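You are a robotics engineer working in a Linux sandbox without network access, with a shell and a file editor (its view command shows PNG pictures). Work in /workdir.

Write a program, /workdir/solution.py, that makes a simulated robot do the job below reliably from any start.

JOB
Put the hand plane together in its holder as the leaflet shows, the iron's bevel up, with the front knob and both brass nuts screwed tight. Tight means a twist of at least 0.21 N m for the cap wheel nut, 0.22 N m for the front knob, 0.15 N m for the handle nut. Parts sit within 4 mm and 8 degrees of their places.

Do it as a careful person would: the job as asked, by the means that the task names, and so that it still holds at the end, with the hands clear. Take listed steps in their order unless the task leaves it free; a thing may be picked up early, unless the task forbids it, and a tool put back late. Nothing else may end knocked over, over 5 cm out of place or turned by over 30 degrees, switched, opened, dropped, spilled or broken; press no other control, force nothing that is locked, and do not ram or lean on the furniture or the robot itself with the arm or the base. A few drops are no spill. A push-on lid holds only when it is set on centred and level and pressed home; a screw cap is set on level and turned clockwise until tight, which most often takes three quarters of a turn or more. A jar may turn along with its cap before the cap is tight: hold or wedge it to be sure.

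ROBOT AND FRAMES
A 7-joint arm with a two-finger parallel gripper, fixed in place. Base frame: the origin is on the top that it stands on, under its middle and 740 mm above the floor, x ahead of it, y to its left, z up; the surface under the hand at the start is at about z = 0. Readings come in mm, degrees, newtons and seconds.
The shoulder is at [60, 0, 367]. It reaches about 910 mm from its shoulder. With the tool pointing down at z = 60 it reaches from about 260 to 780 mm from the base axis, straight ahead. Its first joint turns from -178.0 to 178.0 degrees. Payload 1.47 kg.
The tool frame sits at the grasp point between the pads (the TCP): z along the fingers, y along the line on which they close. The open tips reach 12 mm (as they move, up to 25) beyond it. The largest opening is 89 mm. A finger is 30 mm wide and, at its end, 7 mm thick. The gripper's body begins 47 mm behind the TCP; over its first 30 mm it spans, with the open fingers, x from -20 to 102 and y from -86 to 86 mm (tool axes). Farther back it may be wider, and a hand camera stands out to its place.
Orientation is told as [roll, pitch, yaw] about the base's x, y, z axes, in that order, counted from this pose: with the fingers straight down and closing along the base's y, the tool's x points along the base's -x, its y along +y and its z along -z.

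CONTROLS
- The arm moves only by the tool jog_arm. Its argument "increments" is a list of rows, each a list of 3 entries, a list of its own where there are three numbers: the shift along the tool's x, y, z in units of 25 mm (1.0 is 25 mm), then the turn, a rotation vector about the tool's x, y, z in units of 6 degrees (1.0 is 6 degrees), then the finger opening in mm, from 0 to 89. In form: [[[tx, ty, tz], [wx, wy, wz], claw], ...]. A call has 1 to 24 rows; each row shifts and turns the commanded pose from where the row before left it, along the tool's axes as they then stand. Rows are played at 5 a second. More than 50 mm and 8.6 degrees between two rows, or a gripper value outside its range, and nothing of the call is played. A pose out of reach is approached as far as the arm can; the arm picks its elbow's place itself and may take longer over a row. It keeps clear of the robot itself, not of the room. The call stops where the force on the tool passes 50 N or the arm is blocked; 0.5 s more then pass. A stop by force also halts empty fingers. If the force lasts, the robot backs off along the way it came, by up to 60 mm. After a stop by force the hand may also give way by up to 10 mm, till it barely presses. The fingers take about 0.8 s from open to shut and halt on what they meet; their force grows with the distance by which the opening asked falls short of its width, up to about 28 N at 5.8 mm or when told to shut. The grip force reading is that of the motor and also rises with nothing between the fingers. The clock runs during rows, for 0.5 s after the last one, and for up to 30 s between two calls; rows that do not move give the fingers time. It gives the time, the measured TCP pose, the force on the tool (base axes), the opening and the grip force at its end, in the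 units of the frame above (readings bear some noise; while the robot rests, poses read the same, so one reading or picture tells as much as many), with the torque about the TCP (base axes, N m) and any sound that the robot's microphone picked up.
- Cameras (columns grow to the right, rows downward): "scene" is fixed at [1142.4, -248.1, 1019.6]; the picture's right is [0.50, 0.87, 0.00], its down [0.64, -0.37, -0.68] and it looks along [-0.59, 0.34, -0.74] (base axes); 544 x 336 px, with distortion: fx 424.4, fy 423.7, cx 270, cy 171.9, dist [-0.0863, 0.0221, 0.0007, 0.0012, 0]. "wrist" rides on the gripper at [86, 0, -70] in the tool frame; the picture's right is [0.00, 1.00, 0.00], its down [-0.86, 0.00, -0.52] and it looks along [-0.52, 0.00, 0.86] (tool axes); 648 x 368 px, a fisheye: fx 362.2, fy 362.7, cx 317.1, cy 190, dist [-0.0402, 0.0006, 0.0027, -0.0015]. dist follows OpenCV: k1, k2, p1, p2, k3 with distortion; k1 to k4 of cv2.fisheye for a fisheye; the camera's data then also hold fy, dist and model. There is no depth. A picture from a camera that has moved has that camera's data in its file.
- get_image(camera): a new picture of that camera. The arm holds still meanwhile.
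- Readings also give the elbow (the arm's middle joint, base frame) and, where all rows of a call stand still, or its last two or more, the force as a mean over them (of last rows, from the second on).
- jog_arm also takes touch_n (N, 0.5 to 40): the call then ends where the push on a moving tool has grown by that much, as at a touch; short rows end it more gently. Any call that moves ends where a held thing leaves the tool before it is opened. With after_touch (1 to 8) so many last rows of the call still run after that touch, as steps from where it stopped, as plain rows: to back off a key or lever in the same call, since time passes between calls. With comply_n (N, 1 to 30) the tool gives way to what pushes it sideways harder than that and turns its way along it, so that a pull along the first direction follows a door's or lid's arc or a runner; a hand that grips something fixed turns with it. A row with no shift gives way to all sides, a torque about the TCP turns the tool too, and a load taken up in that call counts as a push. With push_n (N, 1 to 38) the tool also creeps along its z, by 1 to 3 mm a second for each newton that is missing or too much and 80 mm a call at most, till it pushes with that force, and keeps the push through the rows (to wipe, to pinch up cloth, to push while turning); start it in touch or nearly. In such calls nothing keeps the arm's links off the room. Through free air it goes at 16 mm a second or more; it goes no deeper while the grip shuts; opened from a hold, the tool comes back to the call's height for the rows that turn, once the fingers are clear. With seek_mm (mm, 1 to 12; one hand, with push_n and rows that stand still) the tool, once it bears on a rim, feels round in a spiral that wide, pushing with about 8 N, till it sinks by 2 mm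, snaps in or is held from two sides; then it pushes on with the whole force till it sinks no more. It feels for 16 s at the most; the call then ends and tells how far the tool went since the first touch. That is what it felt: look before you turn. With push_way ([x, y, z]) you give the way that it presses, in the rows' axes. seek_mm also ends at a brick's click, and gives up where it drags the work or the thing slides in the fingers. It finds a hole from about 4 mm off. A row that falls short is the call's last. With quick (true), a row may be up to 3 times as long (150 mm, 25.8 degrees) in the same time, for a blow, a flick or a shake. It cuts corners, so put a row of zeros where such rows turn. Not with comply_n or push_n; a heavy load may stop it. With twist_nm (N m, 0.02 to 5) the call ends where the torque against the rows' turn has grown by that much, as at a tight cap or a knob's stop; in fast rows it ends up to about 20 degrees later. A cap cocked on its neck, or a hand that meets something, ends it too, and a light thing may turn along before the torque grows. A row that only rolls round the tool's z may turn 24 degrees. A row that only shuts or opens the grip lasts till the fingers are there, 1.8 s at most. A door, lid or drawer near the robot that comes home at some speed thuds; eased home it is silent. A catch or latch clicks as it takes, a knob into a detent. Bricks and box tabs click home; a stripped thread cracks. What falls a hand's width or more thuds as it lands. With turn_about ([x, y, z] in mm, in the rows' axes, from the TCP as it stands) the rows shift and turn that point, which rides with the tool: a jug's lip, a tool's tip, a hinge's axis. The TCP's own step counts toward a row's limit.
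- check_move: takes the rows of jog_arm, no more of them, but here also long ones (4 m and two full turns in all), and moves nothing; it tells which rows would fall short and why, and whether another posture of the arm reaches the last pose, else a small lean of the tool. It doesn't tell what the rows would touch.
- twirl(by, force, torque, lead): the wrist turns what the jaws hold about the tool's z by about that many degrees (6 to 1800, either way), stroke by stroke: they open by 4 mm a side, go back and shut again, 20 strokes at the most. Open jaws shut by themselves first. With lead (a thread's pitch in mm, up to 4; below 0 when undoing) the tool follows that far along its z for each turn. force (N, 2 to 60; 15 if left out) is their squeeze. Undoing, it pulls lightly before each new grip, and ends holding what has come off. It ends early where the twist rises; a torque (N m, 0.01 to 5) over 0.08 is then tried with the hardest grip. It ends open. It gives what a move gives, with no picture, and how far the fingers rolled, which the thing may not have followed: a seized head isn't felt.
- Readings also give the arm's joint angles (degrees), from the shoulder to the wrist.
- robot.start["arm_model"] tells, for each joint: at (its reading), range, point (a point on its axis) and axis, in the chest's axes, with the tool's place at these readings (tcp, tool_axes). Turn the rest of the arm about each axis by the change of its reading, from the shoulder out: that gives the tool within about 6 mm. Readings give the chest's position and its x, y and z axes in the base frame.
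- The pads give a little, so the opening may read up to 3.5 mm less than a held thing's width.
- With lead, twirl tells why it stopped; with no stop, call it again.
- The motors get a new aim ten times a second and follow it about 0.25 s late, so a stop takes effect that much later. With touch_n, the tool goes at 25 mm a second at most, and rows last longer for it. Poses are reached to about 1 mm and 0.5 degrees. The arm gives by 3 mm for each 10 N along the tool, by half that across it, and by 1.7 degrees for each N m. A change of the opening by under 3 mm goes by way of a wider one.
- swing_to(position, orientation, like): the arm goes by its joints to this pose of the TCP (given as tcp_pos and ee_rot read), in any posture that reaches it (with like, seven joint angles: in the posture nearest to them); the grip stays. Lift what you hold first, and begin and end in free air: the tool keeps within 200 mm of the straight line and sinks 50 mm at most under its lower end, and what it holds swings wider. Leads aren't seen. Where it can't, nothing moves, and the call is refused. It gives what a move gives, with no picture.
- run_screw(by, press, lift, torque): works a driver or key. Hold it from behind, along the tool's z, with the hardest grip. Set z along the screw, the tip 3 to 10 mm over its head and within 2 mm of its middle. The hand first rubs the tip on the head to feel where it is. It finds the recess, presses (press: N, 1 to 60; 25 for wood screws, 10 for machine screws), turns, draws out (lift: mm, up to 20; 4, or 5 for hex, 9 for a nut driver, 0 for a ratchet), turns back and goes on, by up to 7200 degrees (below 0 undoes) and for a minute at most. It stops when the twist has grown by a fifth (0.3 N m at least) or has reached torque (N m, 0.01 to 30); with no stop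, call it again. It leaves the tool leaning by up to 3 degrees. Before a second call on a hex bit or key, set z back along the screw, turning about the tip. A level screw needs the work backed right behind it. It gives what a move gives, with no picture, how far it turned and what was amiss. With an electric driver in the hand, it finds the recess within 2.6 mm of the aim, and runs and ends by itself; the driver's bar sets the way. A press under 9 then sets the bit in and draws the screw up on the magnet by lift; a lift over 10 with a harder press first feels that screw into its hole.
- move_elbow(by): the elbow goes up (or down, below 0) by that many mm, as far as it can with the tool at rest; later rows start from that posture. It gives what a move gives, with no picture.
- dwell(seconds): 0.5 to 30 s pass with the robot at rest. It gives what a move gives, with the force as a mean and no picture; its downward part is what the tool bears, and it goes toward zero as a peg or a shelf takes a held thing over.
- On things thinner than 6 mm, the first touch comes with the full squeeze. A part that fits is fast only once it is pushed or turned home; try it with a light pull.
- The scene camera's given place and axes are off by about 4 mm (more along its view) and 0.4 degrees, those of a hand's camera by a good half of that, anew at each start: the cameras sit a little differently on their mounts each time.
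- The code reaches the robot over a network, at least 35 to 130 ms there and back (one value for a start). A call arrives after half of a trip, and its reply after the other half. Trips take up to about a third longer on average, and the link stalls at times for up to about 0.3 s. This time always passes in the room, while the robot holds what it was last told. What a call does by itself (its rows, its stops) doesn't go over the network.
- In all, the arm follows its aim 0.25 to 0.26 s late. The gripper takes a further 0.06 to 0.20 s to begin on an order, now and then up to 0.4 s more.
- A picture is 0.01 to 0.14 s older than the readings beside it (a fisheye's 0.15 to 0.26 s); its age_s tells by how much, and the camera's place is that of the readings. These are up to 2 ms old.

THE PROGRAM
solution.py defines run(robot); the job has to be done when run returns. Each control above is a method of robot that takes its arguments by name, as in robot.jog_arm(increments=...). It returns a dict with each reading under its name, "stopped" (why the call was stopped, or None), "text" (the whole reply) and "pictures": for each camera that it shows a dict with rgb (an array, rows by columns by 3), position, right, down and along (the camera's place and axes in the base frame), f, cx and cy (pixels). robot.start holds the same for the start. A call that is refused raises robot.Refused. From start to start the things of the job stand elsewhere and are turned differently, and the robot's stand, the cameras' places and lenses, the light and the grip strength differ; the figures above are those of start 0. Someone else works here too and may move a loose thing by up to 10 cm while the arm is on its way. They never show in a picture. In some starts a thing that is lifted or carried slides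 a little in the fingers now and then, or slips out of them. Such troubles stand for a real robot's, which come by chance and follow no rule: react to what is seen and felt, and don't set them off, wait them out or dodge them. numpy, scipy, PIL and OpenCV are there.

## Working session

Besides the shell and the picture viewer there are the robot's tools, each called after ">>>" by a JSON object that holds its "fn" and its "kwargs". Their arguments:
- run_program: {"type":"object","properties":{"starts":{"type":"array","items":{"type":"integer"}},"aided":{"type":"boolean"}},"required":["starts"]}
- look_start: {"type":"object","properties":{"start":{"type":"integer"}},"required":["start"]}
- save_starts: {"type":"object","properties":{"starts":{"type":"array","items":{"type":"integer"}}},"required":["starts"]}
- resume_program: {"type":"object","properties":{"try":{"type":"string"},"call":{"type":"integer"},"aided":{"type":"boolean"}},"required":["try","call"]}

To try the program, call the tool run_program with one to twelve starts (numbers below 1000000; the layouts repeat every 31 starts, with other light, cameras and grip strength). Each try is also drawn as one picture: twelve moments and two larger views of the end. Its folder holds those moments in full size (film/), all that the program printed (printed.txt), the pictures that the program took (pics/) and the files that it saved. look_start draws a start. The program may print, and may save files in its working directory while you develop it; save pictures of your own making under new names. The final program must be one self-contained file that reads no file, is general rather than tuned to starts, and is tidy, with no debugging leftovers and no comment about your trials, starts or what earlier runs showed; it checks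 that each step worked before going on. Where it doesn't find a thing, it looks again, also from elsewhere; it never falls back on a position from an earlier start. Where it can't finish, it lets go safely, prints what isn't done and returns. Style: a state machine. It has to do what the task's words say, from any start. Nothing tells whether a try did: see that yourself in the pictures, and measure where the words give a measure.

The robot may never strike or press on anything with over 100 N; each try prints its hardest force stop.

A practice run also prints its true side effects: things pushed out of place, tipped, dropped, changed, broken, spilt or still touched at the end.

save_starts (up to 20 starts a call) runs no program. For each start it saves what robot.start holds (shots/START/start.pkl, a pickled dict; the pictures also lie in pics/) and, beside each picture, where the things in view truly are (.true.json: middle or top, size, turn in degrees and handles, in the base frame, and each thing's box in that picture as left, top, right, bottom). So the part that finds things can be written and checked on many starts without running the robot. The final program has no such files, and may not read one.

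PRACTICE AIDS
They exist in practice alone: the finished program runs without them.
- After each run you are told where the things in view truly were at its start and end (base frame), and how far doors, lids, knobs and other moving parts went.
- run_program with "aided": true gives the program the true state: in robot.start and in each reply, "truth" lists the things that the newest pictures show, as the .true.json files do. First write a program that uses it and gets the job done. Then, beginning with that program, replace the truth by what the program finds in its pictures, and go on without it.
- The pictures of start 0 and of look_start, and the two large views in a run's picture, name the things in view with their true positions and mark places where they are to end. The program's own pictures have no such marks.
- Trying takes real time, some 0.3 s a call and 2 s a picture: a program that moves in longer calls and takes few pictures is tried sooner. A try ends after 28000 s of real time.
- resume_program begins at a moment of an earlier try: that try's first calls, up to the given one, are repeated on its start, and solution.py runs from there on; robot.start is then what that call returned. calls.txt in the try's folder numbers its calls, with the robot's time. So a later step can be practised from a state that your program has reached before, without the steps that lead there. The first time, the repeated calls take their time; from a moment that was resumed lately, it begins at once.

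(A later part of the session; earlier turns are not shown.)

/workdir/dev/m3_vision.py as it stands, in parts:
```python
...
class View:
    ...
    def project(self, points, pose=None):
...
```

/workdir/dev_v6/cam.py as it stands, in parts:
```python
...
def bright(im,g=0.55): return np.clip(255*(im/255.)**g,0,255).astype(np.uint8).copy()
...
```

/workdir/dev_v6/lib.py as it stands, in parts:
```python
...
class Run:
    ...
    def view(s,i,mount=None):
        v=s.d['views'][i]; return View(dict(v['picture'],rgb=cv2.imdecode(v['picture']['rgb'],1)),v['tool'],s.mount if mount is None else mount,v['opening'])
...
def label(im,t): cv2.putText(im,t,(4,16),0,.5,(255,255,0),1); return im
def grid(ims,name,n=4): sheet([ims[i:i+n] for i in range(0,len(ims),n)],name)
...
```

```bash
cd /workdir; for s in 103 111; do echo "=== $s"; grep -v "hypothesis\|truth-held" runs/042_start$s/log.txt | grep -n -A22 "DROPPED" | tail -60 | cut -c1-170; done; cat dev/lib.py dev/job.py dev/sh.py
```

```text
=== 103
22:   DROPPED at 6 of 17 [368.4 456.1 105.2] plane [-106.33   18.36  105.2 ]
23-depth adjuster: the arm was stopped on its way (test drop)
24-[63 t=127 v18] recover depth adjuster
25-[65 t=129 v18] search depth adjuster
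26-      truth depth adjuster [353.0, 472.0, 28.0] -18.0 30 [15.0, 42.0]
27-   examine [369.42 465.25  25.  ]
28-   exam 0
29-   found 0.75 18 19 20 21 22 23
30-[83 t=157 v24] resume depth adjuster
31-[83 t=157 v24] approach depth adjuster
32-   grasp False w 18 lean 0.00 cost 3.82 stood False
33-[85 t=165 v24] pick depth adjuster
34-   located [353.99 476.96] -17.87 0.63
35-   gripped 17.80 28.00 [0.5, 0.1, 0.9] [ 0.07 -0.05  0.19  0.1  -0.2   0.13]
36-   lifted 17.80 [0.2, 0.2, -0.4]
37-[92 t=173 v26] put_down depth adjuster
38-   hold -0.25 0.00 match 1.02 width 17.80 gap 52.02
39-   put down [-0.08 -2.09  2.4   0.13 -0.21  0.1 ] tilt 0.18 low 1.32
40-[100 t=185 v27] search depth adjuster
41-      truth depth adjuster [216.0, 440.0, 10.0] -18.0 0 [0.0, 21.0]
42-   examine [221.4  438.07  10.  ]
43-   exam 1
44-   found 0.84 28 29 30
--
81:   DROPPED at 1 of 7 [189.1 431.8  85.9] plane [ -82.04 -160.94   85.9 ]
82-plane iron: the arm was stopped on its way (test drop)
83-[161 t=285 v46] recover plane iron
84-[163 t=287 v46] search plane iron
85-      truth plane iron [174.0, 489.0, 9.0] -107.0 16 [0.0, 19.0]
86-   examine [175.15 482.2   10.  ]
87-   exam 2
88-   found 0.98 47 48 49
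89-   bevel {-1: [np.float32(0.6742166)], 1: [np.float32(0.05093515)]}
90-[173 t=313 v50] resume plane iron
91-[173 t=313 v50] approach plane iron
92-   grasp False w 51 lean 15.70 cost 3.97 stood False
93-[175 t=318 v50] pick plane iron
94-   located [173.3  489.04] -107.24 0.95
95-   gripped 0.10 18.70 [0.5, -0.4, 2.2] [ 0.14 -0.36 -0.68  0.3  -0.22 -0.05]
96-   TROUBLE pick plane iron the fingers did not close on it
97-plane iron: the fingers did not close on it
98-[181 t=325 v51] recover plane iron
99-[184 t=330 v51] search plane iron
100-      truth plane iron [163.0, 492.0, 9.0] -106.0 16 [0.0, 19.0]
101-   examine [165.3  482.97  10.  ]
102-   exam 3
103-   found 0.87 52 53 54
=== 111
21:   DROPPED at 1 of 19 [474.8  85.8 102.1] plane [ -25.04 -263.97  102.1 ]
22-depth adjuster: the arm was stopped on its way (test drop)
23-[59 t=107 v18] recover depth adjuster
24-[61 t=110 v18] search depth adjuster
25-      truth depth adjuster [487.0, 143.0, 10.0] -101.0 0 [0.0, 21.0]
26-   examine [485.24 135.58  10.  ]
27-   exam 0
28-   found 0.85 19 20 21
29-[73 t=138 v22] resume depth adjuster
30-[73 t=138 v22] approach depth adjuster
31-   grasp True w 18 lean 14.00 cost 0.00 stood True
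32-   stock depth adjuster 0.82
33-   located [486.81 142.93] -101.69 0.77
34-[76 t=145 v23] pick depth adjuster
35-   located [486.95 142.98] -101.32 0.56
36-   gripped 17.90 28.10 [0.3, 0.6, -0.2] [-0.59  0.6   0.06 -0.23  0.3   0.27]
37-      truth depth adjuster [488.0, 143.0, 10.0] -101.0 1 [0.0, 21.0]
38-   lifted 17.90 [0.0, 0.2, -0.4]
39-[85 t=156 v25] carry depth adjuster
40-[86 t=162 v25] insert depth adjuster
41-   hold -0.25 0.00 match 0.89 width 17.90 gap 29.67
42-   rim 15.50 [ 0.3   0.05 10.68] [0.1, 2.3, 0.6]
43-   hold -0.25 0.00 match 0.86 width 17.90 gap 10.68
--
66:   DROPPED at 8 of 12 [458.3 334.  120. ] plane [-41.77 -15.79 120.  ]
67-plane iron: the arm was stopped on its way (test drop)
68-[138 t=236 v37] recover plane iron
69-[140 t=238 v37] search plane iron
70-      truth plane iron [357.0, 283.0, 11.0] -6.0 19 [0.0, 21.0]
71-   examine [368.27 285.07  25.  ]
72-   exam 1
73-   found 0.91 37 38 39 40 41 42
74-   bevel {-1: [np.float32(0.51577294), np.float32(0.5110531), np.float32(0.49679524)], 1: [np.float32(-0.029042125), np.float32(0.005086422), np.float32(0.018197358)]}
75-[162 t=280 v43] resume plane iron
76-[162 t=280 v43] approach plane iron
77-[162 t=280 v43] nudge plane iron
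78-   push [292.75 283.23  26.8 ] [322.75 283.23  26.8 ] (array([0., 0., 0.]), np.float64(90.0))
79-[171 t=303 v43] search plane iron
80-      truth plane iron [382.0, 269.0, 6.0] -18.0 5 [0.0, 12.0]
81-   examine [386.59 269.33  10.  ]
82-   exam 2
83-   found 0.84 43 44 45 46 47 48
84-   bevel {-1: [np.float32(0.64866763)], 1: [np.float32(0.025336206)]}
85-[189 t=334 v49] resume plane iron
86-[189 t=334 v49] approach plane iron
87-[189 t=334 v49] nudge plane iron
88-   push [381.81 227.62  26.8 ] [381.81 287.62  26.8 ] (array([0., 0., 0.]), np.float64(0.0))
import time,sys,pickle,glob
exec(''.join(open('/workdir/dev/'+f).read() for f in ('m1_geom.py','m2_parts.py','m3_vision.py','m4_plan.py')))
from truth import *
from cam import save,sheet,bright
np.set_printoptions(suppress=True,precision=2,linewidth=200)
BODY={12:(500,300,0),13:(530,-35,-45),16:(500,400,0),18:(450,350,0)}
def world_of(s):
    T=things(s); w=World(Chain(start(s%31)))
    if 'plane body' in T: b=T['plane body']; w.holder=w.plane=frame((*b['centre'][:2],0),b['yaw'])
    else: w.holder=w.plane=frame((*BODY[s%31][:2],0),BODY[s%31][2])
    l=T.get('leaflet'); w.leaflet=(frame((*l['centre'][:2],0),l['yaw']) if l else w.holder@frame((0,200,0)))@frame((0,-96.5,0))
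    for p in PARTS: t=T[p.name]; w.loose[p]=frame((*t['centre'][:2],14 if p is IRON else 0),t['yaw'])
    w.rest=raised(w.loose[IRON],-14)
    return w
def draw(view,items,crop=None,zoom=3,g=.7):
    im=bright(view.rgb,g); im=cv2.resize(im,None,fx=zoom,fy=zoom,interpolation=cv2.INTER_CUBIC); allp=[]
    for pieces,marks,pose,col in items:
        p,n,o=outline(view,pieces,marks,pose,view.fingers())
        if len(p)==0: continue
        px=(view.project(apply(pose,p))+.5)*zoom-.5; allp.append(px)
        for q in px: cv2.circle(im,tuple(np.round(q).astype(int)),1,col,-1)
    if crop and allp:
        c=np.vstack(allp); c=((c.min(0)+c.max(0))/2).astype(int); im=np.pad(im,((crop,crop),(crop,crop),(0,0)))[c[1]+crop//2:c[1]+crop//2+crop,c[0]+crop//2:c[0]+crop//2+crop]
    return im
NAMED={p.name:p for p in PARTS}
class Run:
    def __init__(s,n):
        n,st=(str(n).split('.')+['*'])[:2]; s.dir=glob.glob('/workdir/runs/%03d_start%s'%(int(n),st))[0]; s.d=pickle.load(open(s.dir+'/dbg.pkl','rb')); s.start=int(re.search(r'start(\d+)',s.dir).group(1))
        s.mount,s.plane,s.shows=s.d['mount'],s.d['plane'],s.d['shows']
    def view(s,i,mount=None):
        v=s.d['views'][i]; return View(dict(v['picture'],rgb=cv2.imdecode(v['picture']['rgb'],1)),v['tool'],s.mount if mount is None else mount,v['opening'])
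    def __len__(s): return len(s.d['views'])
import re
def label(im,t): cv2.putText(im,t,(4,16),0,.5,(255,255,0),1); return im
def grid(ims,name,n=4): sheet([ims[i:i+n] for i in range(0,len(ims),n)],name)
import io
def note(*a): print('  ',*a)
def loads(b):
    O={p.name:p for p in PARTS}; O.update(Hold=Hold,Grasp=Grasp)
    class Un(pickle.Unpickler):
        def persistent_load(s,k):
            if '/' in k:
                n,i=k.split('/'); g=O[n].grasps; return g[min(int(i),len(g)-1)]
            return O[k]
    return Un(io.BytesIO(b)).load()
def snap(r,call): return loads(r.d['snaps'][call])
def world_at(r,d):
    w=World(Chain.__new__(Chain)); vars(w.chain).update(snap(r,min(r.d['snaps']))['chain']); vars(w).update(d['world']); return w
def exam(r,k):
    e=loads(r.d['exams'][k]); views=[]
    for i,b in e['views']:
        v=r.view(i); v.index=i; v.before=None if b is None else r.view(b); views.append(v)
    return views,world_at(r,e),e['part'],e['spot'],e['truth']
from lib import *
def show(*a): pass
exec(open('/workdir/dev/m5_arm.py').read()); exec(open('/workdir/dev/m6_job.py').read())
def job_at(r,call):
    d=snap(r,call); j=Job.__new__(Job); j.arm=Arm.__new__(Arm); vars(j.arm).update(d['arm']); j.arm.control=None
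    j.world=world_at(r,d); j.begin_part(); vars(j).update(d['job']); return j
"""sh.py RUN [s|v] [from to | list] : shows (model overlays) or raw views"""
from lib import *
r=Run(sys.argv[1]); mode=sys.argv[2]; sel=eval('np.r_[%s]'%sys.argv[3]) if len(sys.argv)>3 else None
if mode=='s':
    ims=[label(draw(r.view(i),[(NAMED[n].pieces,NAMED[n].marks,pose,(0,255,0))],crop=480,zoom=2),'%d %s'%(i,st)) for i,n,pose,st in r.shows if sel is None or i in sel]
    grid(ims,'o',4)
else:
    z=float(sys.argv[4]) if len(sys.argv)>4 else 1
    ims=[label(cv2.resize(bright(r.view(i).rgb,.7),None,fx=z,fy=z,interpolation=cv2.INTER_CUBIC),'%d %s'%(i,r.d['views'][i]['state'])) for i in (range(len(r)) if sel is None else sel)]
    grid(ims,'o',max(1,int(3/z)))
```

```bash
cd /workdir/dev; cat m2_parts.py; cat m1_geom.py | head -125
```

```text
# ---------------------------------------------------------------- the things

def ring(centre, radius, axis=2, n=32):
    a = np.linspace(0, 2 * np.pi, n, endpoint=False)
    flat = np.c_[radius * np.cos(a), radius * np.sin(a), np.zeros(n)]
    return np.roll(flat, axis + 1, axis=1) + centre


def lathe(profile, x=0.0):
    return np.vstack([ring((x, 0, z), r) for r, z in profile])


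def prism(outline, half_width):
    return np.array([(x, y, z) for x, z in outline for y in (-half_width, half_width)], float)


def block(low, high):
    return np.array(list(itertools.product(*zip(low, high))), float)


def oval(front, rear, half_width, z, power=3.0):
    """A level section between an ellipse and a rectangle."""
    unit = ring((0, 0, 0), 1.0)[:, :2]
    unit = np.sign(unit) * np.abs(unit) ** (2 / power)
    return np.c_[(front + rear) / 2 + unit[:, 0] * (rear - front) / 2, unit[:, 1] * half_width,
                 np.full(len(unit), z)]


def loft(sections):
    return [np.vstack([oval(*a), oval(*b)]) for a, b in zip(sections, sections[1:])]


def mirrored(pieces, axes=(1,)):
    for axis in axes:
        pieces = pieces + [piece * (1 - 2 * np.eye(3)[axis]) for piece in pieces]
    return pieces


def tip_reach(opening):
    """How far the fingertips reach beyond the TCP."""
    return float(np.interp(opening, [0, 20, 35, 50, 70, 89], [24.8, 25.2, 24.5, 23.0, 19.0, 12.4]))


class Grasp:
    """A way to hold a part: the fingertips' pose in the part's frame, and the width between them."""

    def __init__(self, tips, width, cost=0.0, play=15):
        self.width, self.cost, self.opening = width, cost, min(width + play, 89)
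        self.tool = tips @ DOWN @ frame((0, 0, -tip_reach(width)))


class Pinch:
    """A place where the pads can squeeze a part: `across` two faces, or `around` a round section."""

    def __init__(self, centre, width, across=None, around=None, cost=0.0):
        self.centre, self.width, self.across, self.around, self.cost = centre, width, across, around, cost

    def directions(self, pose):
        """The lines along which the fingers may close, for the part at this pose."""
        if self.around is None:
            return [pose[:3, :3] @ self.across / norm(self.across)]
        axis = pose[:3, :3] @ self.around
        level = np.cross(axis, (1e-6, 0, 1))
        return [apply(twist(np.r_[0, 0, 0, axis * turn]), level / norm(level)) for turn in range(0, 180, 30)]


class Solid:
    """A thing made of convex pieces."""

    def __init__(self, pieces):
        self.pieces, points = pieces, np.vstack(pieces)
        self.corners = points[ConvexHull(points).vertices]
        self.low, self.high = points.min(0), points.max(0)
        self.middle, self.size = (self.low + self.high) / 2, norm(self.high - self.low)
        self.bounds = [(piece.min(0), piece.max(0), np.unique(ConvexHull(piece).equations.round(4), axis=0))
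                       for piece in pieces]

    def distance(self, pose, points):
        """Each point's distance from the thing at a pose; below zero inside it."""
        local = apply(inv(pose), points)
        out = box_distance(local, self.low, self.high)
        near = local[out < 60]
        if len(near):
            out[out < 60] = np.min(
                [np.maximum(box_distance(near, low, high), (near @ faces[:, :3].T + faces[:, 3]).max(1))
                 for low, high, faces in self.bounds], 0)
        return out


class Part(Solid):
    """A loose part, with its colour, its marks (circles on it) and its seat in the plane's frame.

    `nose` is the x of the hole or head that goes in first, `rims` are the heights over the seat
    at which the part may catch. It is fitted with one of `grasps`; where none of them will do,
    it is taken at one of `pinches` and first stood in a better place.
    """

    def __init__(self, name, tint, pieces, marks, seat, nose, rims, grasps, pinches, torque=None):
        super().__init__(pieces)
        self.name, self.tint, self.marks, self.seat = name, np.array(tint), marks, seat
        self.nose, self.rims = np.array([nose, 0, 0]), rims
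        self.grasps, self.pinches, self.torque = grasps, pinches, torque
        self.round = torque is not None
        self.skin = skin_of(pieces)
        self.cloud = thin_out(self.skin, 150)


def skin_of(pieces, count=4000):
    """Points strewn evenly over convex pieces."""
    chance = np.random.default_rng(0)
    faces = np.vstack([piece[ConvexHull(piece).simplices] for piece in pieces])
    areas = norm(np.cross(faces[:, 1] - faces[:, 0], faces[:, 2] - faces[:, 0]))
    return np.einsum("nk,nkd->nd", chance.dirichlet([1] * 3, count), chance.choice(faces, count, p=areas / areas.sum()))


def thin_out(points, count):
    """So many of the points, as far apart as may be."""
    chosen, gaps = [], norm(points - points.mean(0))
    for _ in range(count):
        chosen.append(points[gaps.argmax()])
        gaps = np.minimum(gaps, norm(points - chosen[-1]))
    return np.array(chosen)


def bore(x, radius, height):
    return [ring((x, 0, z), radius) for z in (0, height)]


def all_round(height, width):
    return [Grasp(frame((0, 0, height), yaw), width) for yaw in range(0, 360, 30)]


def on_bed(hole_x, lift):
    """The seat of a part that lies `lift` above the bed with its hole over the cap stud."""
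    return frame((CAP_STUD, 0, BED_Z), pitch=-BED_SLOPE) @ frame(
        (lift * np.tan(np.radians(BED_SLOPE)) - hole_x, 0, lift))


BED_SLOPE, BED_Z = 12.0, 18.9
FRONT_PIN, FRONT_STUD, CAP_STUD, POCKET, REAR_PIN, ROD = -126.0, -105.0, -32.2, 2.8, 79.6, 106.0
ROD_TOP, BOSS_Z, REST_HEIGHT = 127.0, 18.0, 14.0
SCREWS = np.array([(-105, -40.7, 14.2), (-105, 40.7, 14.2), (105, -40.7, 14.2), (105, 40.7, 14.2),
                   (-155.9, 0, 14.2), (155.9, 0, 14.2)])
THREAD_LENGTH, THREAD_PITCH = 6.1, 1.0
X, Y, Z = np.eye(3)
BRASS, ROSEWOOD = (0.31, -0.28), (0.68, -0.27)

ADJUSTER = Part(
    "depth adjuster", (0.32, -0.2),
    [lathe([(6.8, 0), (6.8, 11)], -26.4), lathe([(2, 11), (2, 20.5)], -26.4),
     np.vstack([ring((x, 0, 9), 2.5, 0) for x in (-21, 15.2)]),
     np.vstack([ring((x, 0, 9), 9, 0) for x in (15.2, 33)])],
    bore(-26.4, 6.8, 11), frame((POCKET + 26.4, 0, 12)), -26.4, (15.5, 12),
    [Grasp(frame((23, 0, 5.0), 0, -14), 18), Grasp(frame((23, 0, 5.8), 180, 18), 18, cost=1)],
    [Pinch((24, 0, 9), 18, around=X), Pinch((-26.4, 0, 6), 13.6, around=Z, cost=3),
     Pinch((0, 0, 7), 66.2, X, cost=2)])
IRON = Part(
    "plane iron", (0.3, -0.02),
    [prism([(-53, 0), (53, 0), (53, 4.8), (-46.5, 4.8)], 25.5)],
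    bore(-18.5, 4.25, 4.8) + bore(16.3, 3.75, 4.8), on_bed(-18.5, 0), -18.5, (30.5, 7),
    [Grasp(frame((48, 0, -0.8)), 51), Grasp(frame((48, 0, -0.8), 0, 8), 51, cost=0.5)],
    [Pinch((x, 0, 2.4), 51, Y, cost=abs(x) / 30) for x in (-38, -20, 0, 20, 40)])
CAP = Part(
    "lever cap", (1.0, -0.09),
    [prism([(-36.4, 0), (9.2, 0), (11.4, 9.1), (-22.4, 16.3)], 21.8),
     prism([(5.2, 10.9), (10.3, 18.7), (21, 22.7), (33.8, 21), (36.5, 17), (32.6, 12.5), (27.9, 10.4), (7, 10)], 11.7)],
    [apply(frame((-11.5, 0, 13.9), pitch=BED_SLOPE), ring((0, 0, 0), 3.85)), ring((-14.5, 0, 0), 3.85)],
    on_bed(-14.5, 4.8), -14.5, (25.5,),
    [Grasp(frame((25, 0, 10.5), 0, 6), 24), Grasp(frame((25, 0, 11.5), 180, 8), 24, cost=1)],
    [Pinch((-10, 0, 7), 43.6, Y), Pinch((27, 0, 17), 23.4, Y, cost=1),
     Pinch((-17, 0, 7.5), 15.8, (0.1, 0, 1), cost=2)])
WHEEL_NUT = Part(
    "cap wheel nut", BRASS,
    [lathe([(6.7, 0), (6.7, 17.4)]), lathe([(14.5, 17.4), (14.5, 27.8)])],
    bore(0, 3.1, 27.8) + [ring((0, 0, z), 14.2) for z in (17.4, 27.8)], frame((CAP_STUD, 0, 38.7)), 0, (10,),
    all_round(18.5, 30), [Pinch((0, 0, 22.6), 29, around=Z), Pinch((0, 0, 13.9), 27.8, Z, cost=3)], torque=0.21)
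LEVER = Part(
    "mouth lever", BRASS,
    [block((-23.8, -10.8, 0), (23.2, 10.8, 2.7)), block((-23.8, -10.8, 0), (-18.5, 10.8, 19.3))],
    bore(-9, 2.8, 2.7) + bore(12, 3.7, 2.7), frame((FRONT_STUD - 12, 0, BOSS_Z)), 12, (16, 6.5),
    [Grasp(frame((-14, 0, 1.3), 180), 22), Grasp(frame((-14, 0, 1.3)), 22, cost=0.5)],
    [Pinch((-21, 0, 10), 21.6, Y), Pinch((-21.2, 0, 13), 5.3, X, cost=1), Pinch((0, 0, 1.4), 21.6, Y, cost=1),
     Pinch((-0.3, 0, 1.4), 47, X, cost=2), Pinch((8, 0, 1.4), 2.7, Z, cost=3)])
KNOB = Part(
    "front knob", ROSEWOOD,
    [lathe([(12.9, 0), (12.9, 3.4), (9.5, 12)]), lathe([(9.5, 12), (10.1, 17)]),
     lathe([(10.1, 17), (13.6, 22), (17.1, 28), (18.5, 33), (19, 38), (18.2, 43), (16.5, 47), (14.1, 50.5),
            (4.9, 53.1)])],
    [ring((0, 0, 53.1), 4.9), ring((0, 0, 0), 12.6)], frame((FRONT_STUD, 0, BOSS_Z + 3)), 0, (13,),
    all_round(25, 38), [Pinch((0, 0, 37), 38, around=Z)], torque=0.22)
HANDLE = Part(
    "plane handle", ROSEWOOD,
    loft([(-33.7, 33.7, 11.8, 0, 5), (-33.9, 33.4, 11.8, 9, 5), (-29.5, 28.8, 11.1, 13, 4), (-13.3, 25.3, 11.7, 19, 3),
          (-13.3, 24, 11.6, 30, 3), (-14.6, 21.7, 11.8, 43, 3), (-20.9, 15.3, 11.8, 67, 3), (-23.2, 13.2, 11.9, 78, 3),
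          (-23.9, 18.2, 11.8, 88, 3), (-22.1, 34, 11.5, 97, 3), (-18.2, 32.3, 9.2, 100, 3)]),
    bore(0, 3.4, 99.9), frame((ROD, 0, BOSS_Z)), 0, (108.5, 10),
    [Grasp(frame((-3, 0, 66)), 24), Grasp(frame((-3, 0, 66), 180), 24, cost=0.5)],
    [Pinch((-4, 0, 76), 23.7, Y), Pinch((0, 0, 55), 23.7, Y, cost=0.5), Pinch((0.4, 0, 55), 35.3, (1, 0, 0.26), cost=3),
     Pinch((5.6, 0, 94), 56.6, X, cost=2), Pinch((0, 0, 5), 67.3, X, cost=4)])
HANDLE_NUT = Part(
    "handle nut", BRASS,
    [lathe([(10.15, 0), (10.15, 14), (9.7, 14.4)])],
    bore(0, 3.15, 14.4) + bore(0, 9.7, 14.4), frame((ROD, 0, BOSS_Z + 100)), 0, (8.5,),
    all_round(3.5, 21), [Pinch((0, 0, 7.2), 20.3, around=Z), Pinch((0, 0, 7.2), 14.4, Z, cost=3)], torque=0.15)
# The handle nut looks the same either way up, but takes the thread one way only.
NUT_REVERSED = frame((0, 0, 14.4), roll=180)
IRON_REVERSED = frame((0, 0, 4.8), roll=180)
PARTS = [ADJUSTER, IRON, CAP, WHEEL_NUT, LEVER, KNOB, HANDLE, HANDLE_NUT]

LEAFLET_WIDTH, LEAFLET_DEPTH, LEAFLET_HEIGHT, LEAFLET_LEAN = 420.0, 193.0, 265.0, 27.0
BACK_WALL, SIDE_WALLS, BENCH_FRONT = 320.0, 630.0, -490.0
SHOULDER = np.array([60.0, 0.0, 367.0])

PLANE = Solid(
    [block((-167, -53, 0), (167, 53, 6)), block((-145, -31, 6), (145, 31, 12)),
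     block((-143, -16, 12), (-86, 16, BOSS_Z)), block((70, -14, 12), (143, 14, BOSS_Z)),
     prism([(-66, 11), (17, 11), (17, 29.3), (-66, 12)], 27), lathe([(4, 12), (4, ROD_TOP)], ROD)]
    + [lathe([(3, 12), (3, top)], x)
       for x, top in ((FRONT_PIN, 24.5), (FRONT_STUD, 34), (CAP_STUD, 49), (REAR_PIN, 28))]
    + mirrored([block((81, 31, 6), (129, 50, 14.2)), block((143, 0, 6), (166, 31, 15))], (0, 1))
    + mirrored([block((-145, 27, 6), (145, 31, 20)),
                prism([(-92, 20), (-55, 41), (-25, 44), (2, 37), (31, 20)], 2) + (0, 29, 0)]))
IRON_REST = Solid([block((-40, -18, 0), (40, 18, REST_HEIGHT))])
STAND = [block((-135, -130, 66), (135, 210, 100)), lathe([(112, 0), (112, 66)]),
         lathe([(66, 100), (66, 420)], SHOULDER[0])]
LEAFLET = [np.array([(x, y, z) for x in (-LEAFLET_WIDTH / 2, LEAFLET_WIDTH / 2)
                     for y, z in ((0, 0), (LEAFLET_DEPTH, 0), (135, LEAFLET_HEIGHT))])]


"""Assembles the hand plane in its holder, step by step as the leaflet shows.

Lengths are in mm, angles in degrees, poses are 4 x 4 matrices. The frames of the
plane and of its parts have x towards the plane's rear and z up, with z = 0 on the
surface that the thing stands on.
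"""
import functools
import itertools

import cv2
import numpy as np
from scipy.spatial import ConvexHull
from scipy.spatial.transform import Rotation


class Trouble(Exception):
    """A step did not work out."""


# ---------------------------------------------------------------- geometry

def frame(xyz=(0, 0, 0), yaw=0.0, pitch=0.0, roll=0.0):
    (cy, cp, cr), (sy, sp, sr) = (f(np.radians([yaw, pitch, roll])) for f in (np.cos, np.sin))
    return np.array([[cy * cp, cy * sp * sr - sy * cr, cy * sp * cr + sy * sr, xyz[0]],
                     [sy * cp, sy * sp * sr + cy * cr, sy * sp * cr - cy * sr, xyz[1]],
                     [-sp, cp * sr, cp * cr, xyz[2]],
                     [0, 0, 0, 1.0]])


def twist(six):
    """The pose of a shift and a rotation vector."""
    pose = frame(six[:3])
    pose[:3, :3] = cv2.Rodrigues(np.radians(np.asarray(six[3:6], float)))[0]
    return pose


def untwist(pose):
    return np.r_[pose[:3, 3], Rotation.from_matrix(pose[:3, :3]).as_rotvec(degrees=True)]


def inv(pose):
    return np.linalg.inv(pose)


def apply(pose, points):
    return np.asarray(points, float) @ pose[:3, :3].T + pose[:3, 3]


def moved_to(pose, xyz):
    out = pose.copy()
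    out[:3, 3] = xyz
    return out


def raised(pose, dz):
    return frame((0, 0, dz)) @ pose


def wrap(angle):
    return (angle + 180.0) % 360.0 - 180.0


def heading(pose):
    return np.degrees(np.arctan2(pose[1, 0], pose[0, 0]))


def tilt_of(pose):
    return np.degrees(np.arccos(np.clip(pose[2, 2], -1, 1)))


def norm(v):
    return np.linalg.norm(v, axis=-1)


DOWN = np.diag([-1.0, 1.0, -1.0, 1.0])


def split_turn(tool):
    """A tool's orientation as a lean (a level rotation vector) and a yaw."""
    upright = tool @ DOWN
    axis = np.cross([0, 0, 1.0], upright[:3, 2])
    lean = axis / max(norm(axis), 1e-9) * tilt_of(upright)
    return lean, heading(twist(np.r_[0, 0, 0, -lean]) @ upright)


def tool_pose(xyz, yaw, lean=(0, 0, 0)):
    return twist(np.r_[xyz, lean]) @ frame(yaw=yaw) @ DOWN


def box_points(low, high, step=12.0):
    """Points on the surface of a box."""
    axes = [np.linspace(a, b, max(2, int(np.ceil((b - a) / step)) + 1)) for a, b in zip(low, high)]
    grid = np.stack(np.meshgrid(*axes), -1).reshape(-1, 3)
    return grid[(np.isclose(grid, low) | np.isclose(grid, high)).any(1)]


def box_distance(points, low, high):
    low, high = np.asarray(low, float), np.asarray(high, float)
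    out = np.abs(points - (low + high) / 2) - (high - low) / 2
    return norm(np.maximum(out, 0)) + np.minimum(out.max(-1), 0)


def post_distance(points, xy, radius, top):
    out = np.stack([norm(points[:, :2] - xy) - radius, points[:, 2] - top], -1)
    return norm(np.maximum(out, 0)) + np.minimum(out.max(-1), 0)


def robust_fit(misfit, x, spread, weights, scales):
    """Gauss-Newton steps from `x` that discount misfits beyond each scale and draw `x` to zero."""
    pull = 1 / spread ** 2
    for scale in scales:
        error = misfit(x)
        jacobian = np.stack([(misfit(x + 0.01 * e) - error) / 0.01 for e in np.eye(len(x))], 1)
        w = (weights / (1 + (error / scale) ** 2)) ** 2
        x = x - np.linalg.solve(jacobian.T @ (w[:, None] * jacobian) + np.diag(pull),
                                jacobian.T @ (w * error) + pull * x)
    return x
```

```bash
cd /workdir; for s in 103 111; do echo "=== $s"; grep -v "hypothesis\|truth-held" runs/042_start$s/log.txt | awk '/DROPPED/{n++} n>=2' | sed -n 22,75p | cut -c1-150; done
```

```text
=== 103
   exam 3
   found 0.87 52 53 54
   bevel {-1: [np.float32(0.61296636)], 1: [np.float32(-0.011429071)]}
[194 t=356 v55] resume plane iron
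[194 t=356 v55] approach plane iron
   grasp False w 51 lean 15.60 cost 3.95 stood False
[196 t=363 v55] pick plane iron
   located [162.16 492.19] -106.32 0.84
   gripped 0.00 21.60 [-0.3, -0.3, 0.5] [-0.4   0.13  0.24 -0.2   0.13 -0.1 ]
   TROUBLE pick plane iron the fingers did not close on it
plane iron: the fingers did not close on it
[203 t=372 v56] recover plane iron
[206 t=377 v56] search plane iron
      truth plane iron [155.0, 494.0, 3.0] -107.0 0 [0.0, 5.0]
   examine [158.89 481.65  10.  ]
   exam 4
   found 0.80 57 58 59
   bevel {-1: [np.float32(0.7099539)], 1: [np.float32(0.10620564), np.float32(0.09280503), np.float32(0.0001873374)]}
[216 t=400 v60] resume plane iron
[216 t=400 v60] approach plane iron
[216 t=400 v60] nudge plane iron
   push [102.25 478.75  26.8 ] [154.22 448.75  26.8 ] (array([0., 0., 0.]), np.float64(-30.00000000000003))
    #219 stopped stopped in row 10: the force on the tool changed b
   TROUBLE nudge plane iron the fingers met something on the way to it
plane iron: the fingers met something on the way to it
[219 t=410 v60] recover plane iron
[222 t=415 v60] search plane iron
   examine [159.28 483.34  10.  ]
   exam 5
   found 0.81 61 62 63
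   bevel {-1: [np.float32(0.5940523)], 1: [np.float32(0.04442072), np.float32(-0.032423973)]}
[234 t=444 v64] resume plane iron
[234 t=444 v64] approach plane iron
   grasp False w 51 lean 2.57 cost 3.72 stood False
[236 t=448 v64] pick plane iron
   located [154.67 494.5 ] -106.79 0.76
   gripped 0.00 20.40 [-1.2, 0.8, 7.5] [ 2.69 -1.13 -3.92  0.33  0.29 -0.31]
   TROUBLE pick plane iron the fingers did not close on it
plane iron: the fingers did not close on it
[244 t=458 v65] recover plane iron
[247 t=463 v65] search plane iron
      truth plane iron [138.0, 505.0, 3.0] -112.0 0 [0.0, 5.0]
   examine [140.44 482.6   10.  ]
   exam 6
   found 0.38 66 67 68
   examine [100.21 536.36  10.  ]
   exam 7
   found 0.34 69 70 71
   examine [169.31 518.98  10.  ]
   exam 8
   found 0.35 75 76 77
   stock front knob 0.96 cap wheel nut 0.93 cap wheel nut 0.92- lever cap 0.91 mouth lever 0.91 handle nut 0.90 plane handle 0.90 front knob 0.89- mou
   TROUBLE search plane iron it is not to be seen
plane iron: it is not to be seen
=== 111
[189 t=334 v49] nudge plane iron
   push [381.81 227.62  26.8 ] [381.81 287.62  26.8 ] (array([0., 0., 0.]), np.float64(0.0))
    #197 stopped stopped in row 6: the force on the tool changed by
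[199 t=366 v49] search plane iron
      truth plane iron [380.0, 272.0, 6.0] -10.0 6 [0.0, 12.0]
   examine [386.29 270.21  10.  ]
   exam 3
   found 0.84 49 50 51 52 53 54
   bevel {-1: [], 1: []}
[224 t=414 v55] resume plane iron
[224 t=414 v55] approach plane iron
[224 t=414 v55] nudge plane iron
   push [307.1  272.11  26.8 ] [367.1  272.11  26.8 ] (array([0., 0., 0.]), np.float64(0.0))
[232 t=446 v55] search plane iron
      truth plane iron [426.0, 269.0, 3.0] 0.0 0 [0.0, 5.0]
   examine [341.33 251.22  10.  ]
   exam 4
   found 0.47 55 56 57 58 59 60
   examine [427.85 249.8   10.  ]
   exam 5
   found 0.45 55 56 57 61 62 63
   examine [553.12 346.67  25.  ]
   exam 6
   found -0.01 55 56 57 64 65 66
   examine [ 19.53 225.33  10.  ]
   exam 7
   found 0.00 68 69 70
   examine [461.3  271.98  10.  ]
   exam 8
   found 0.43 74 75 76 77 78 79
   examine [462.41 216.38  10.  ]
   exam 9
   found 0.68 80 81 82
   bevel {-1: [np.float32(0.6718997)], 1: []}
[307 t=609 v83] resume plane iron
[307 t=609 v83] approach plane iron
[307 t=609 v83] nudge plane iron
   push [355.22 271.57  26.8 ] [385.22 271.57  26.8 ] (array([0., 0., 0.]), np.float64(0.0))
    #314 stopped stopped in row 7: the force on the tool changed by
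[316 t=634 v83] search plane iron
      truth plane iron [435.0, 269.0, 3.0] 0.0 0 [0.0, 5.0]
   examine [433.22 249.72  10.  ]
   exam 10
   found 0.47 83 84 85 86 87 88
   examine [341.65 251.05  10.  ]
   exam 11
   found 0.42 83 84 85 89 90 91
   examine [552.89 346.68  25.  ]
   exam 12
   found 0.15 83 84 85 92 93 94
   examine [467.95 270.37  10.  ]
   exam 13
   found 0.43 99 100 101 102 103 104
   examine [ 23.09 233.58  10.  ]
```

```bash
cd /workdir; grep -v "hypothesis\|truth-held" runs/042_start102/log.txt | awk '/DROPPED/{n++} n>=2' | sed -n 1,24p | cut -c1-150;  grep -v "hypothesis\|truth-held" runs/042_start99/log.txt | grep -n "cap wheel nut" | head -3; grep -v "hypothesis\|truth-held" runs/042_start99/log.txt | awk '/size_up cap wheel/{n++} n>=1' | sed -n 1,40p | cut -c1-150; cd dev; python3 sh.py 42.102 v 169,171,172,173 1
```

```text
   DROPPED at 1 of 8 [357.1 174.   85.1] plane [-142.89 -175.9    85.1 ]
plane iron: the arm was stopped on its way (test drop)
[156 t=267 v45] recover plane iron
[158 t=269 v45] search plane iron
   unwound [ 82.6 -35.1 -48.  146.8 -31.6  59.9 -98.3] [81.2, -13.9, -51.9, 117.8, -11.7, 71.1, -88.8]
   swung [24.3, -8.3, 0.3, 118.2, -0.4, 69.8, -98.0] None
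      truth plane iron [297.0, 173.0, 3.0] -27.0 0 [0.0, 5.0]
   examine [302.76 170.28  10.  ]
   exam 1
   found 0.83 46 47 48
   bevel {-1: [np.float32(0.6269764)], 1: [np.float32(0.106241405), np.float32(0.019169629)]}
[174 t=311 v49] resume plane iron
[174 t=311 v49] approach plane iron
   grasp True w 51 lean 0.00 cost 0.00 stood True
   stock cap wheel nut 0.96 handle nut 0.53- mouth lever 0.50- mouth lever 0.50-
[177 t=318 v50] search plane iron
   examine [300.42 170.88  10.  ]
   exam 2
   found 0.79 51 52 53
   bevel {-1: [np.float32(0.6855126)], 1: [np.float32(-0.016122699), np.float32(0.06908554), np.float32(0.10389507)]}
[189 t=347 v54] resume plane iron
[189 t=347 v54] approach plane iron
   grasp True w 51 lean 0.00 cost 0.00 stood True
   stock cap wheel nut 0.95 mouth lever 0.52- handle nut 0.51-
4:   stock front knob 0.98 front knob 0.97- front knob 0.96- plane iron 0.93 mouth lever 0.92 cap wheel nut 0.92 mouth lever 0.89- handle nut 0.88 plane handle 0.88 handle nut 0.88- handle nut 0.87- cap wheel nut 0.86- mouth lever 0.85- plane iron 0.85-
5:   stock front knob 0.98 front knob 0.97- front knob 0.96- front knob 0.96- plane iron 0.93 mouth lever 0.92 cap wheel nut 0.92 mouth lever 0.91- mouth lever 0.89- handle nut 0.88 cap wheel nut 0.88- plane handle 0.88 handle nut 0.88- handle nut 0.87-
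6:   stock plane iron 0.99 front knob 0.98 front knob 0.97- front knob 0.96- front knob 0.96- front knob 0.96- lever cap 0.94 mouth lever 0.94 plane iron 0.94- plane iron 0.93- mouth lever 0.92- cap wheel nut 0.92 cap wheel nut 0.91- mouth lever 0.91-
[549 t=1094 v137] size_up cap wheel nut
[549 t=1094 v137] approach cap wheel nut
   grasp True w 30 lean 0.00 cost 0.00 stood True
      truth cap wheel nut [379.0, 202.0, 14.0] -156.0 0 [0.0, 28.0]
   stock front knob 0.96 mouth lever 0.90 handle nut 0.88 mouth lever 0.56- cap wheel nut 0.50
[552 t=1096 v138] size_up cap wheel nut
[552 t=1096 v138] approach cap wheel nut
   grasp True w 30 lean 0.00 cost 0.00 stood True
   stock mouth lever 0.91 mouth lever 0.62-
[556 t=1106 v139] search cap wheel nut
   examine [368.6  228.48  10.  ]
   exam 9
   found 0.58 140 141 142
[569 t=1139 v143] resume cap wheel nut
[569 t=1139 v143] approach cap wheel nut
   grasp True w 30 lean 0.00 cost 0.00 stood True
   stock front knob 0.97 handle nut 0.93 plane handle 0.58-
[572 t=1144 v144] search cap wheel nut
   examine [364.97 236.18  10.  ]
   exam 10
   found 0.60 145 146 147
[583 t=1173 v148] resume cap wheel nut
[583 t=1173 v148] approach cap wheel nut
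   grasp True w 30 lean 0.00 cost 0.00 stood True
   stock front knob 0.97 handle nut 0.92 plane handle 0.57-
[586 t=1178 v149] search cap wheel nut
   examine [364.73 236.69  10.  ]
   exam 11
   found 0.58 150 151 152
[597 t=1207 v153] resume cap wheel nut
[597 t=1207 v153] approach cap wheel nut
   grasp True w 30 lean 0.00 cost 0.00 stood True
   stock front knob 0.97 handle nut 0.92 plane handle 0.60-
[600 t=1212 v154] search cap wheel nut
   examine [364.52 236.62  10.  ]
   exam 12
   found 0.60 155 156 157
[611 t=1241 v158] resume cap wheel nut
[611 t=1241 v158] approach cap wheel nut
   grasp True w 30 lean 0.00 cost 0.00 stood True
(742, 1953, 3)
```

View /workdir/pics/o.png

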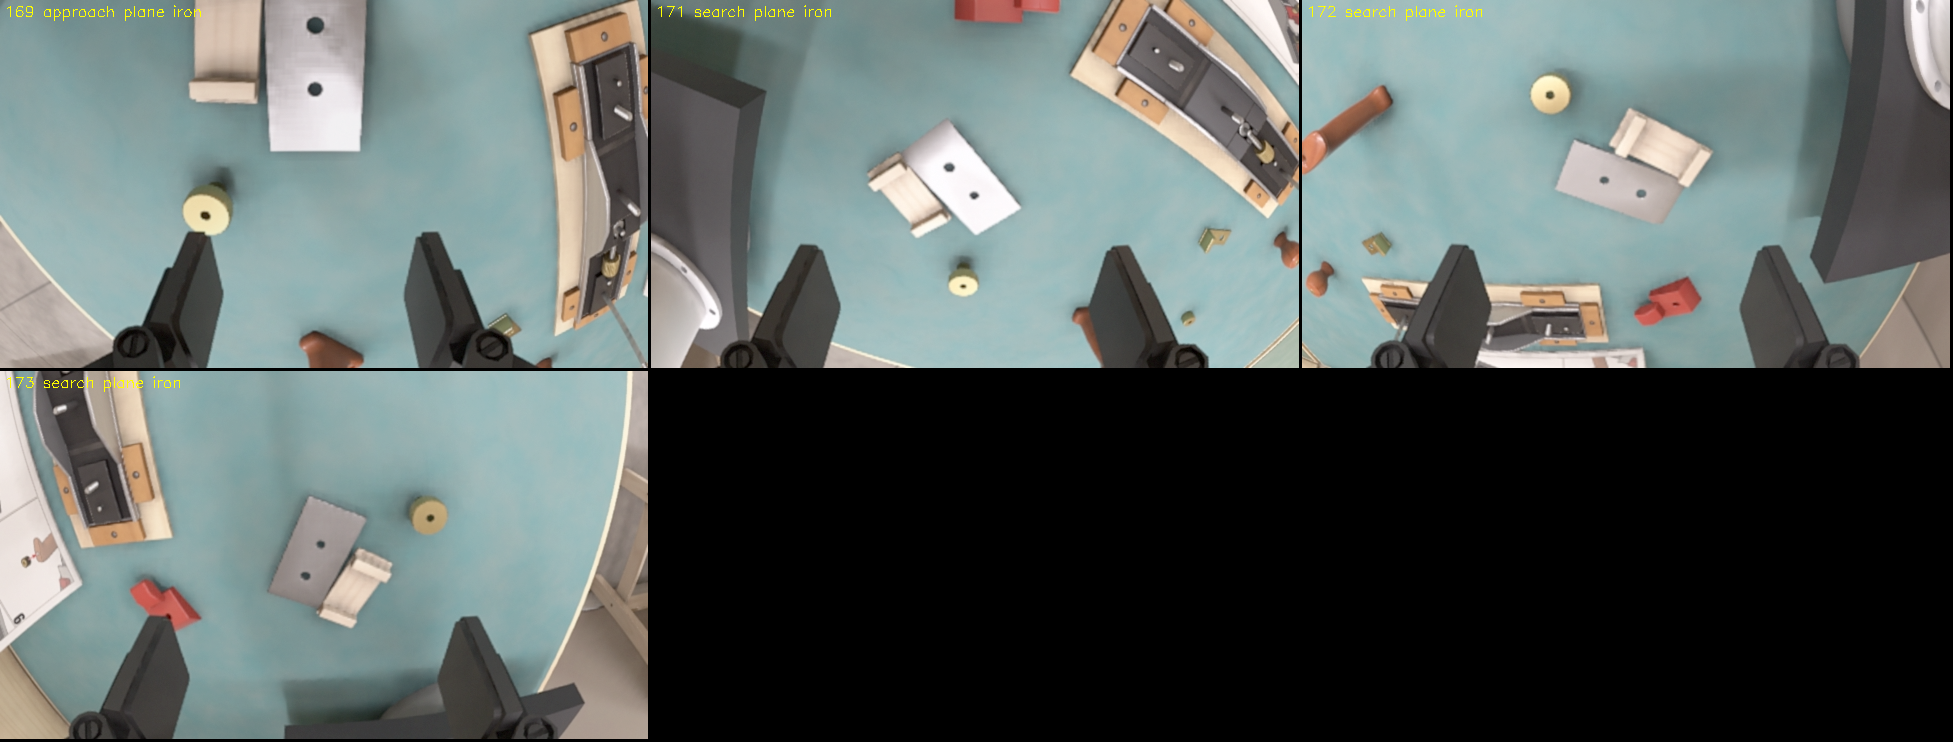

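```bash
cd /workdir/dev; cat > z3.py <<'E'
from lib import *
ims=[]
for run,idx in eval(sys.argv[1]):
    r=Run(run)
    for i in idx: ims.append(label(bright(r.view(i).rgb,.7),'%s %d %s'%(run,i,r.d['views'][i]['state'])))
grid(ims,'o',3)
E
python3 z3.py "[('42.99',[138,141,144]),('42.103',[50,58,67]),('42.111',[41,59,86])]"
```

```text
(1113, 1953, 3)
```

View /workdir/pics/o.png

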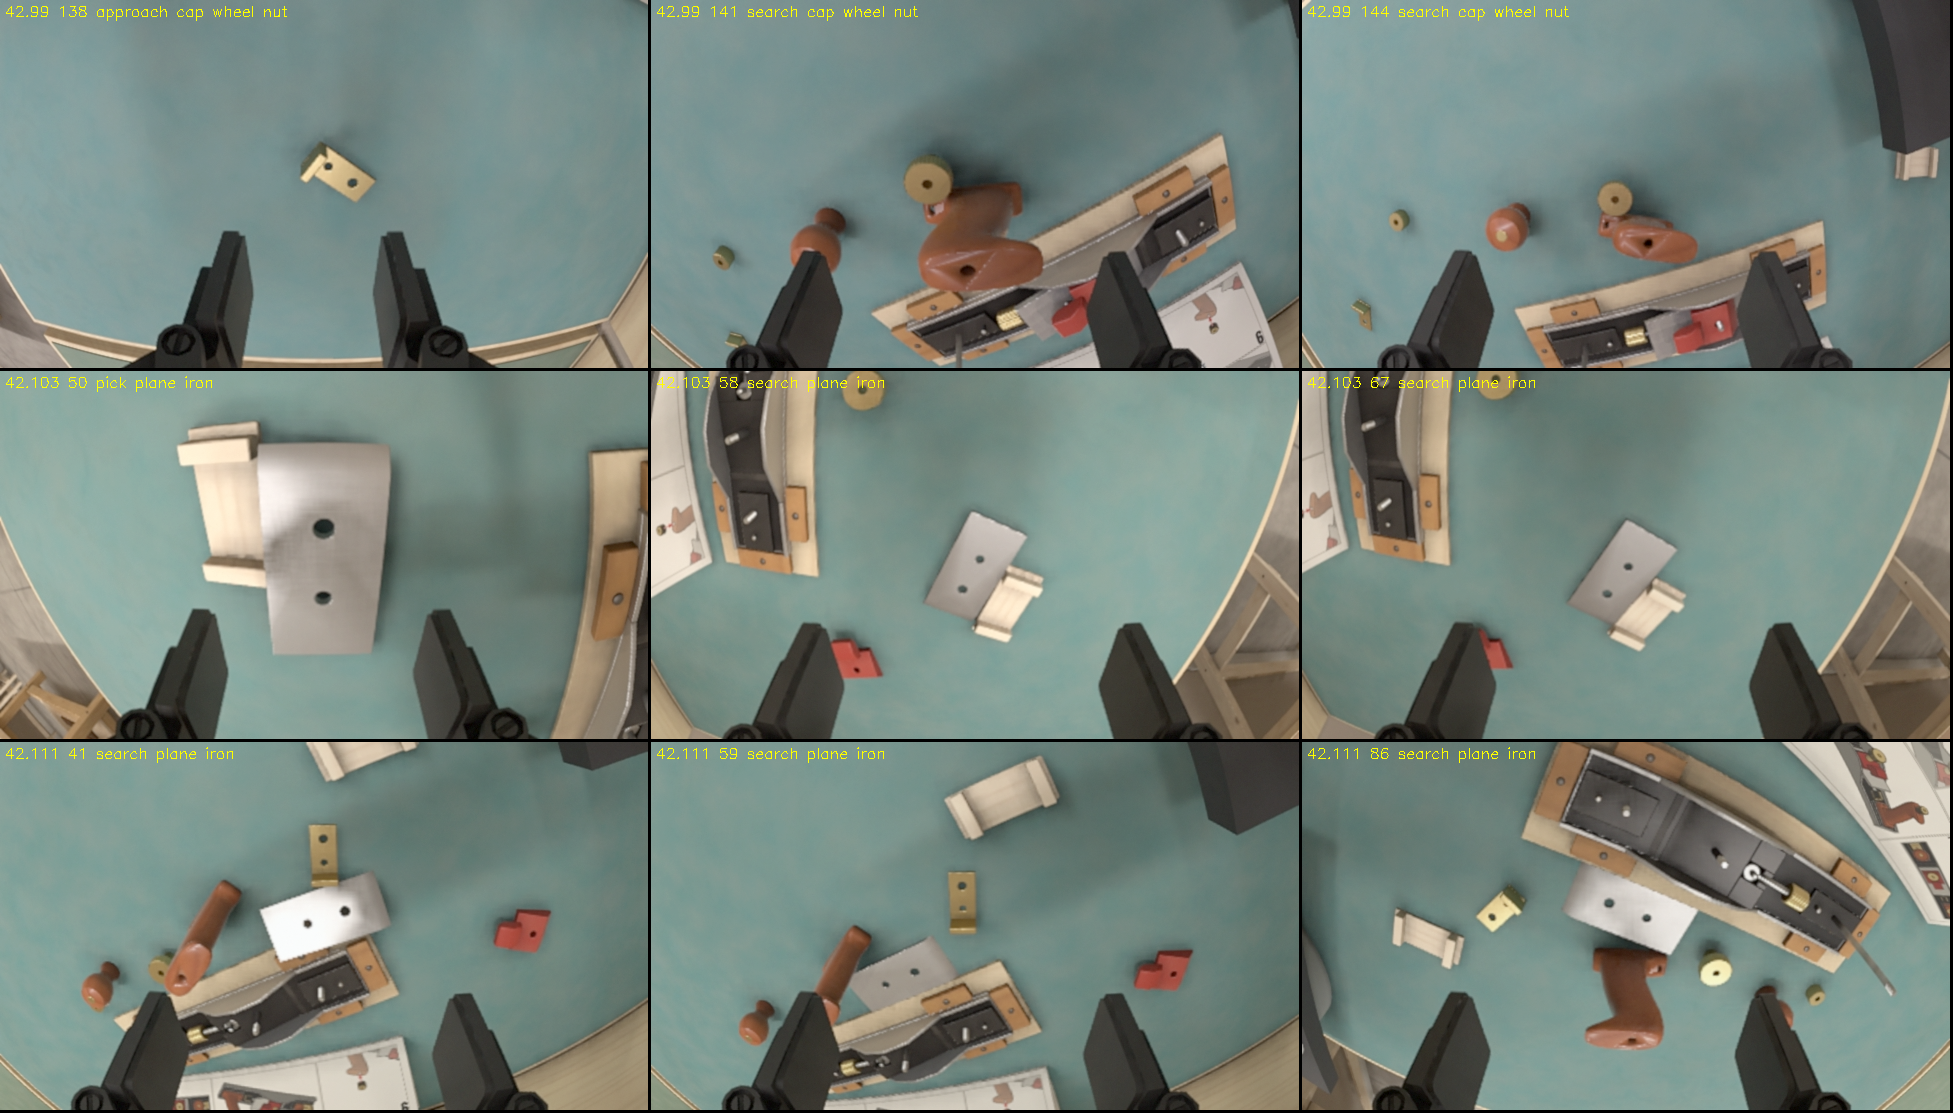

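```bash
cd /workdir; for s in 106 109; do echo "=== $s"; grep -v "hypothesis\|truth-held\|stock" runs/042_start$s/log.txt | tac | awk '{print} /DROPPED/{exit}' | tac | sed -n 1,32p | cut -c1-130; done
```

```text
=== 106
   DROPPED at 2 of 3 [472.2  23.3 106.2] plane [-32.63   0.41 106.2 ]
cap wheel nut: the arm was stopped on its way (test drop)
[627 t=1269 v154] recover cap wheel nut
[629 t=1271 v154] search cap wheel nut
      truth cap wheel nut [448.0, 50.0, 27.0] -8.0 89 [9.0, 45.0]
   examine [450.77  53.17  25.  ]
   exam 14
   found 0.78 154 155 156 157 158 159
[647 t=1304 v160] resume cap wheel nut
[647 t=1304 v160] approach cap wheel nut
[647 t=1304 v160] nudge cap wheel nut
   TROUBLE nudge cap wheel nut the hand does not get to it
cap wheel nut: the hand does not get to it
[647 t=1304 v160] recover cap wheel nut
[649 t=1336 v160] search cap wheel nut
   examine [447.68  53.83  25.  ]
   exam 15
   found 0.81 160 161 162 163 164 165
[666 t=1370 v166] resume cap wheel nut
[666 t=1370 v166] approach cap wheel nut
[666 t=1370 v166] nudge cap wheel nut
   TROUBLE nudge cap wheel nut the hand does not get to it
cap wheel nut: the hand does not get to it
[666 t=1370 v166] recover cap wheel nut
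[668 t=1402 v166] search cap wheel nut
   examine [448.16  54.44  25.  ]
   exam 16
   found 0.81 166 167 168 169 170 171
[686 t=1437 v172] resume cap wheel nut
[686 t=1437 v172] approach cap wheel nut
[686 t=1437 v172] nudge cap wheel nut
   TROUBLE nudge cap wheel nut the hand does not get to it
=== 109
   DROPPED at 5 of 9 [421.3 386.6 102.9] plane [-28.82 -13.15 102.9 ]
depth adjuster: the arm was stopped on its way (test drop)
[58 t=115 v18] recover depth adjuster
[60 t=117 v18] search depth adjuster
      truth depth adjuster [396.0, 392.0, 27.0] -15.0 9 [12.0, 42.0]
   examine [404.69 390.11  25.  ]
   exam 0
   found 0.74 18 19 20 21 22 23
[81 t=159 v24] resume depth adjuster
[81 t=159 v24] approach depth adjuster
[81 t=159 v24] nudge depth adjuster
   push [372.01 417.13  45.21] [372.01 387.13  45.21] (array([ -0., -30.,   0.]), np.float64(-1.4033418597069752e-14))
    #89 stopped stopped in row 2: the force on the tool changed by
[91 t=207 v24] search depth adjuster
   examine [400.91 392.28  25.  ]
   exam 1
   found 0.77 24 25 26 27 28 29
[109 t=246 v30] resume depth adjuster
[109 t=246 v30] approach depth adjuster
[109 t=246 v30] nudge depth adjuster
   push [372.1  417.37  45.12] [372.1  387.37  45.12] (array([ -0., -30.,   0.]), np.float64(180.0))
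    #116 stopped stopped in row 10: the force on the tool changed b
[118 t=291 v30] search depth adjuster
      truth depth adjuster [395.0, 381.0, 27.0] 4.0 8 [12.0, 42.0]
   examine [402.02 384.7   25.  ]
   exam 2
   found 0.71 30 31 32 33 34 35
[137 t=327 v36] resume depth adjuster
[137 t=327 v36] approach depth adjuster
[137 t=327 v36] nudge depth adjuster
   TROUBLE nudge depth adjuster the hand does not get to it
depth adjuster: the hand does not get to it
```

```bash
cd /workdir/dev; cat > z4.py <<'E'
from lib import *
ims=[]
for run,idx,spot in eval(sys.argv[1]):
    r=Run(run)
    for i in idx:
        v=r.view(i); c=v.project(np.array(spot,float)).astype(int); h=80
        im=np.pad(bright(v.rgb,.7),((h,h),(h,h),(0,0)))[c[1]:c[1]+2*h,c[0]:c[0]+2*h]
        ims.append(label(cv2.resize(im,None,fx=3,fy=3,interpolation=cv2.INTER_CUBIC),'%s %d'%(run,i)))
grid(ims,'o',4)
E
python3 z4.py "[('42.106',[155,157,158,159],(448,50,27)),('42.109',[19,22,33,35],(396,388,27))]"
```

```text
(966, 1932, 3)
```

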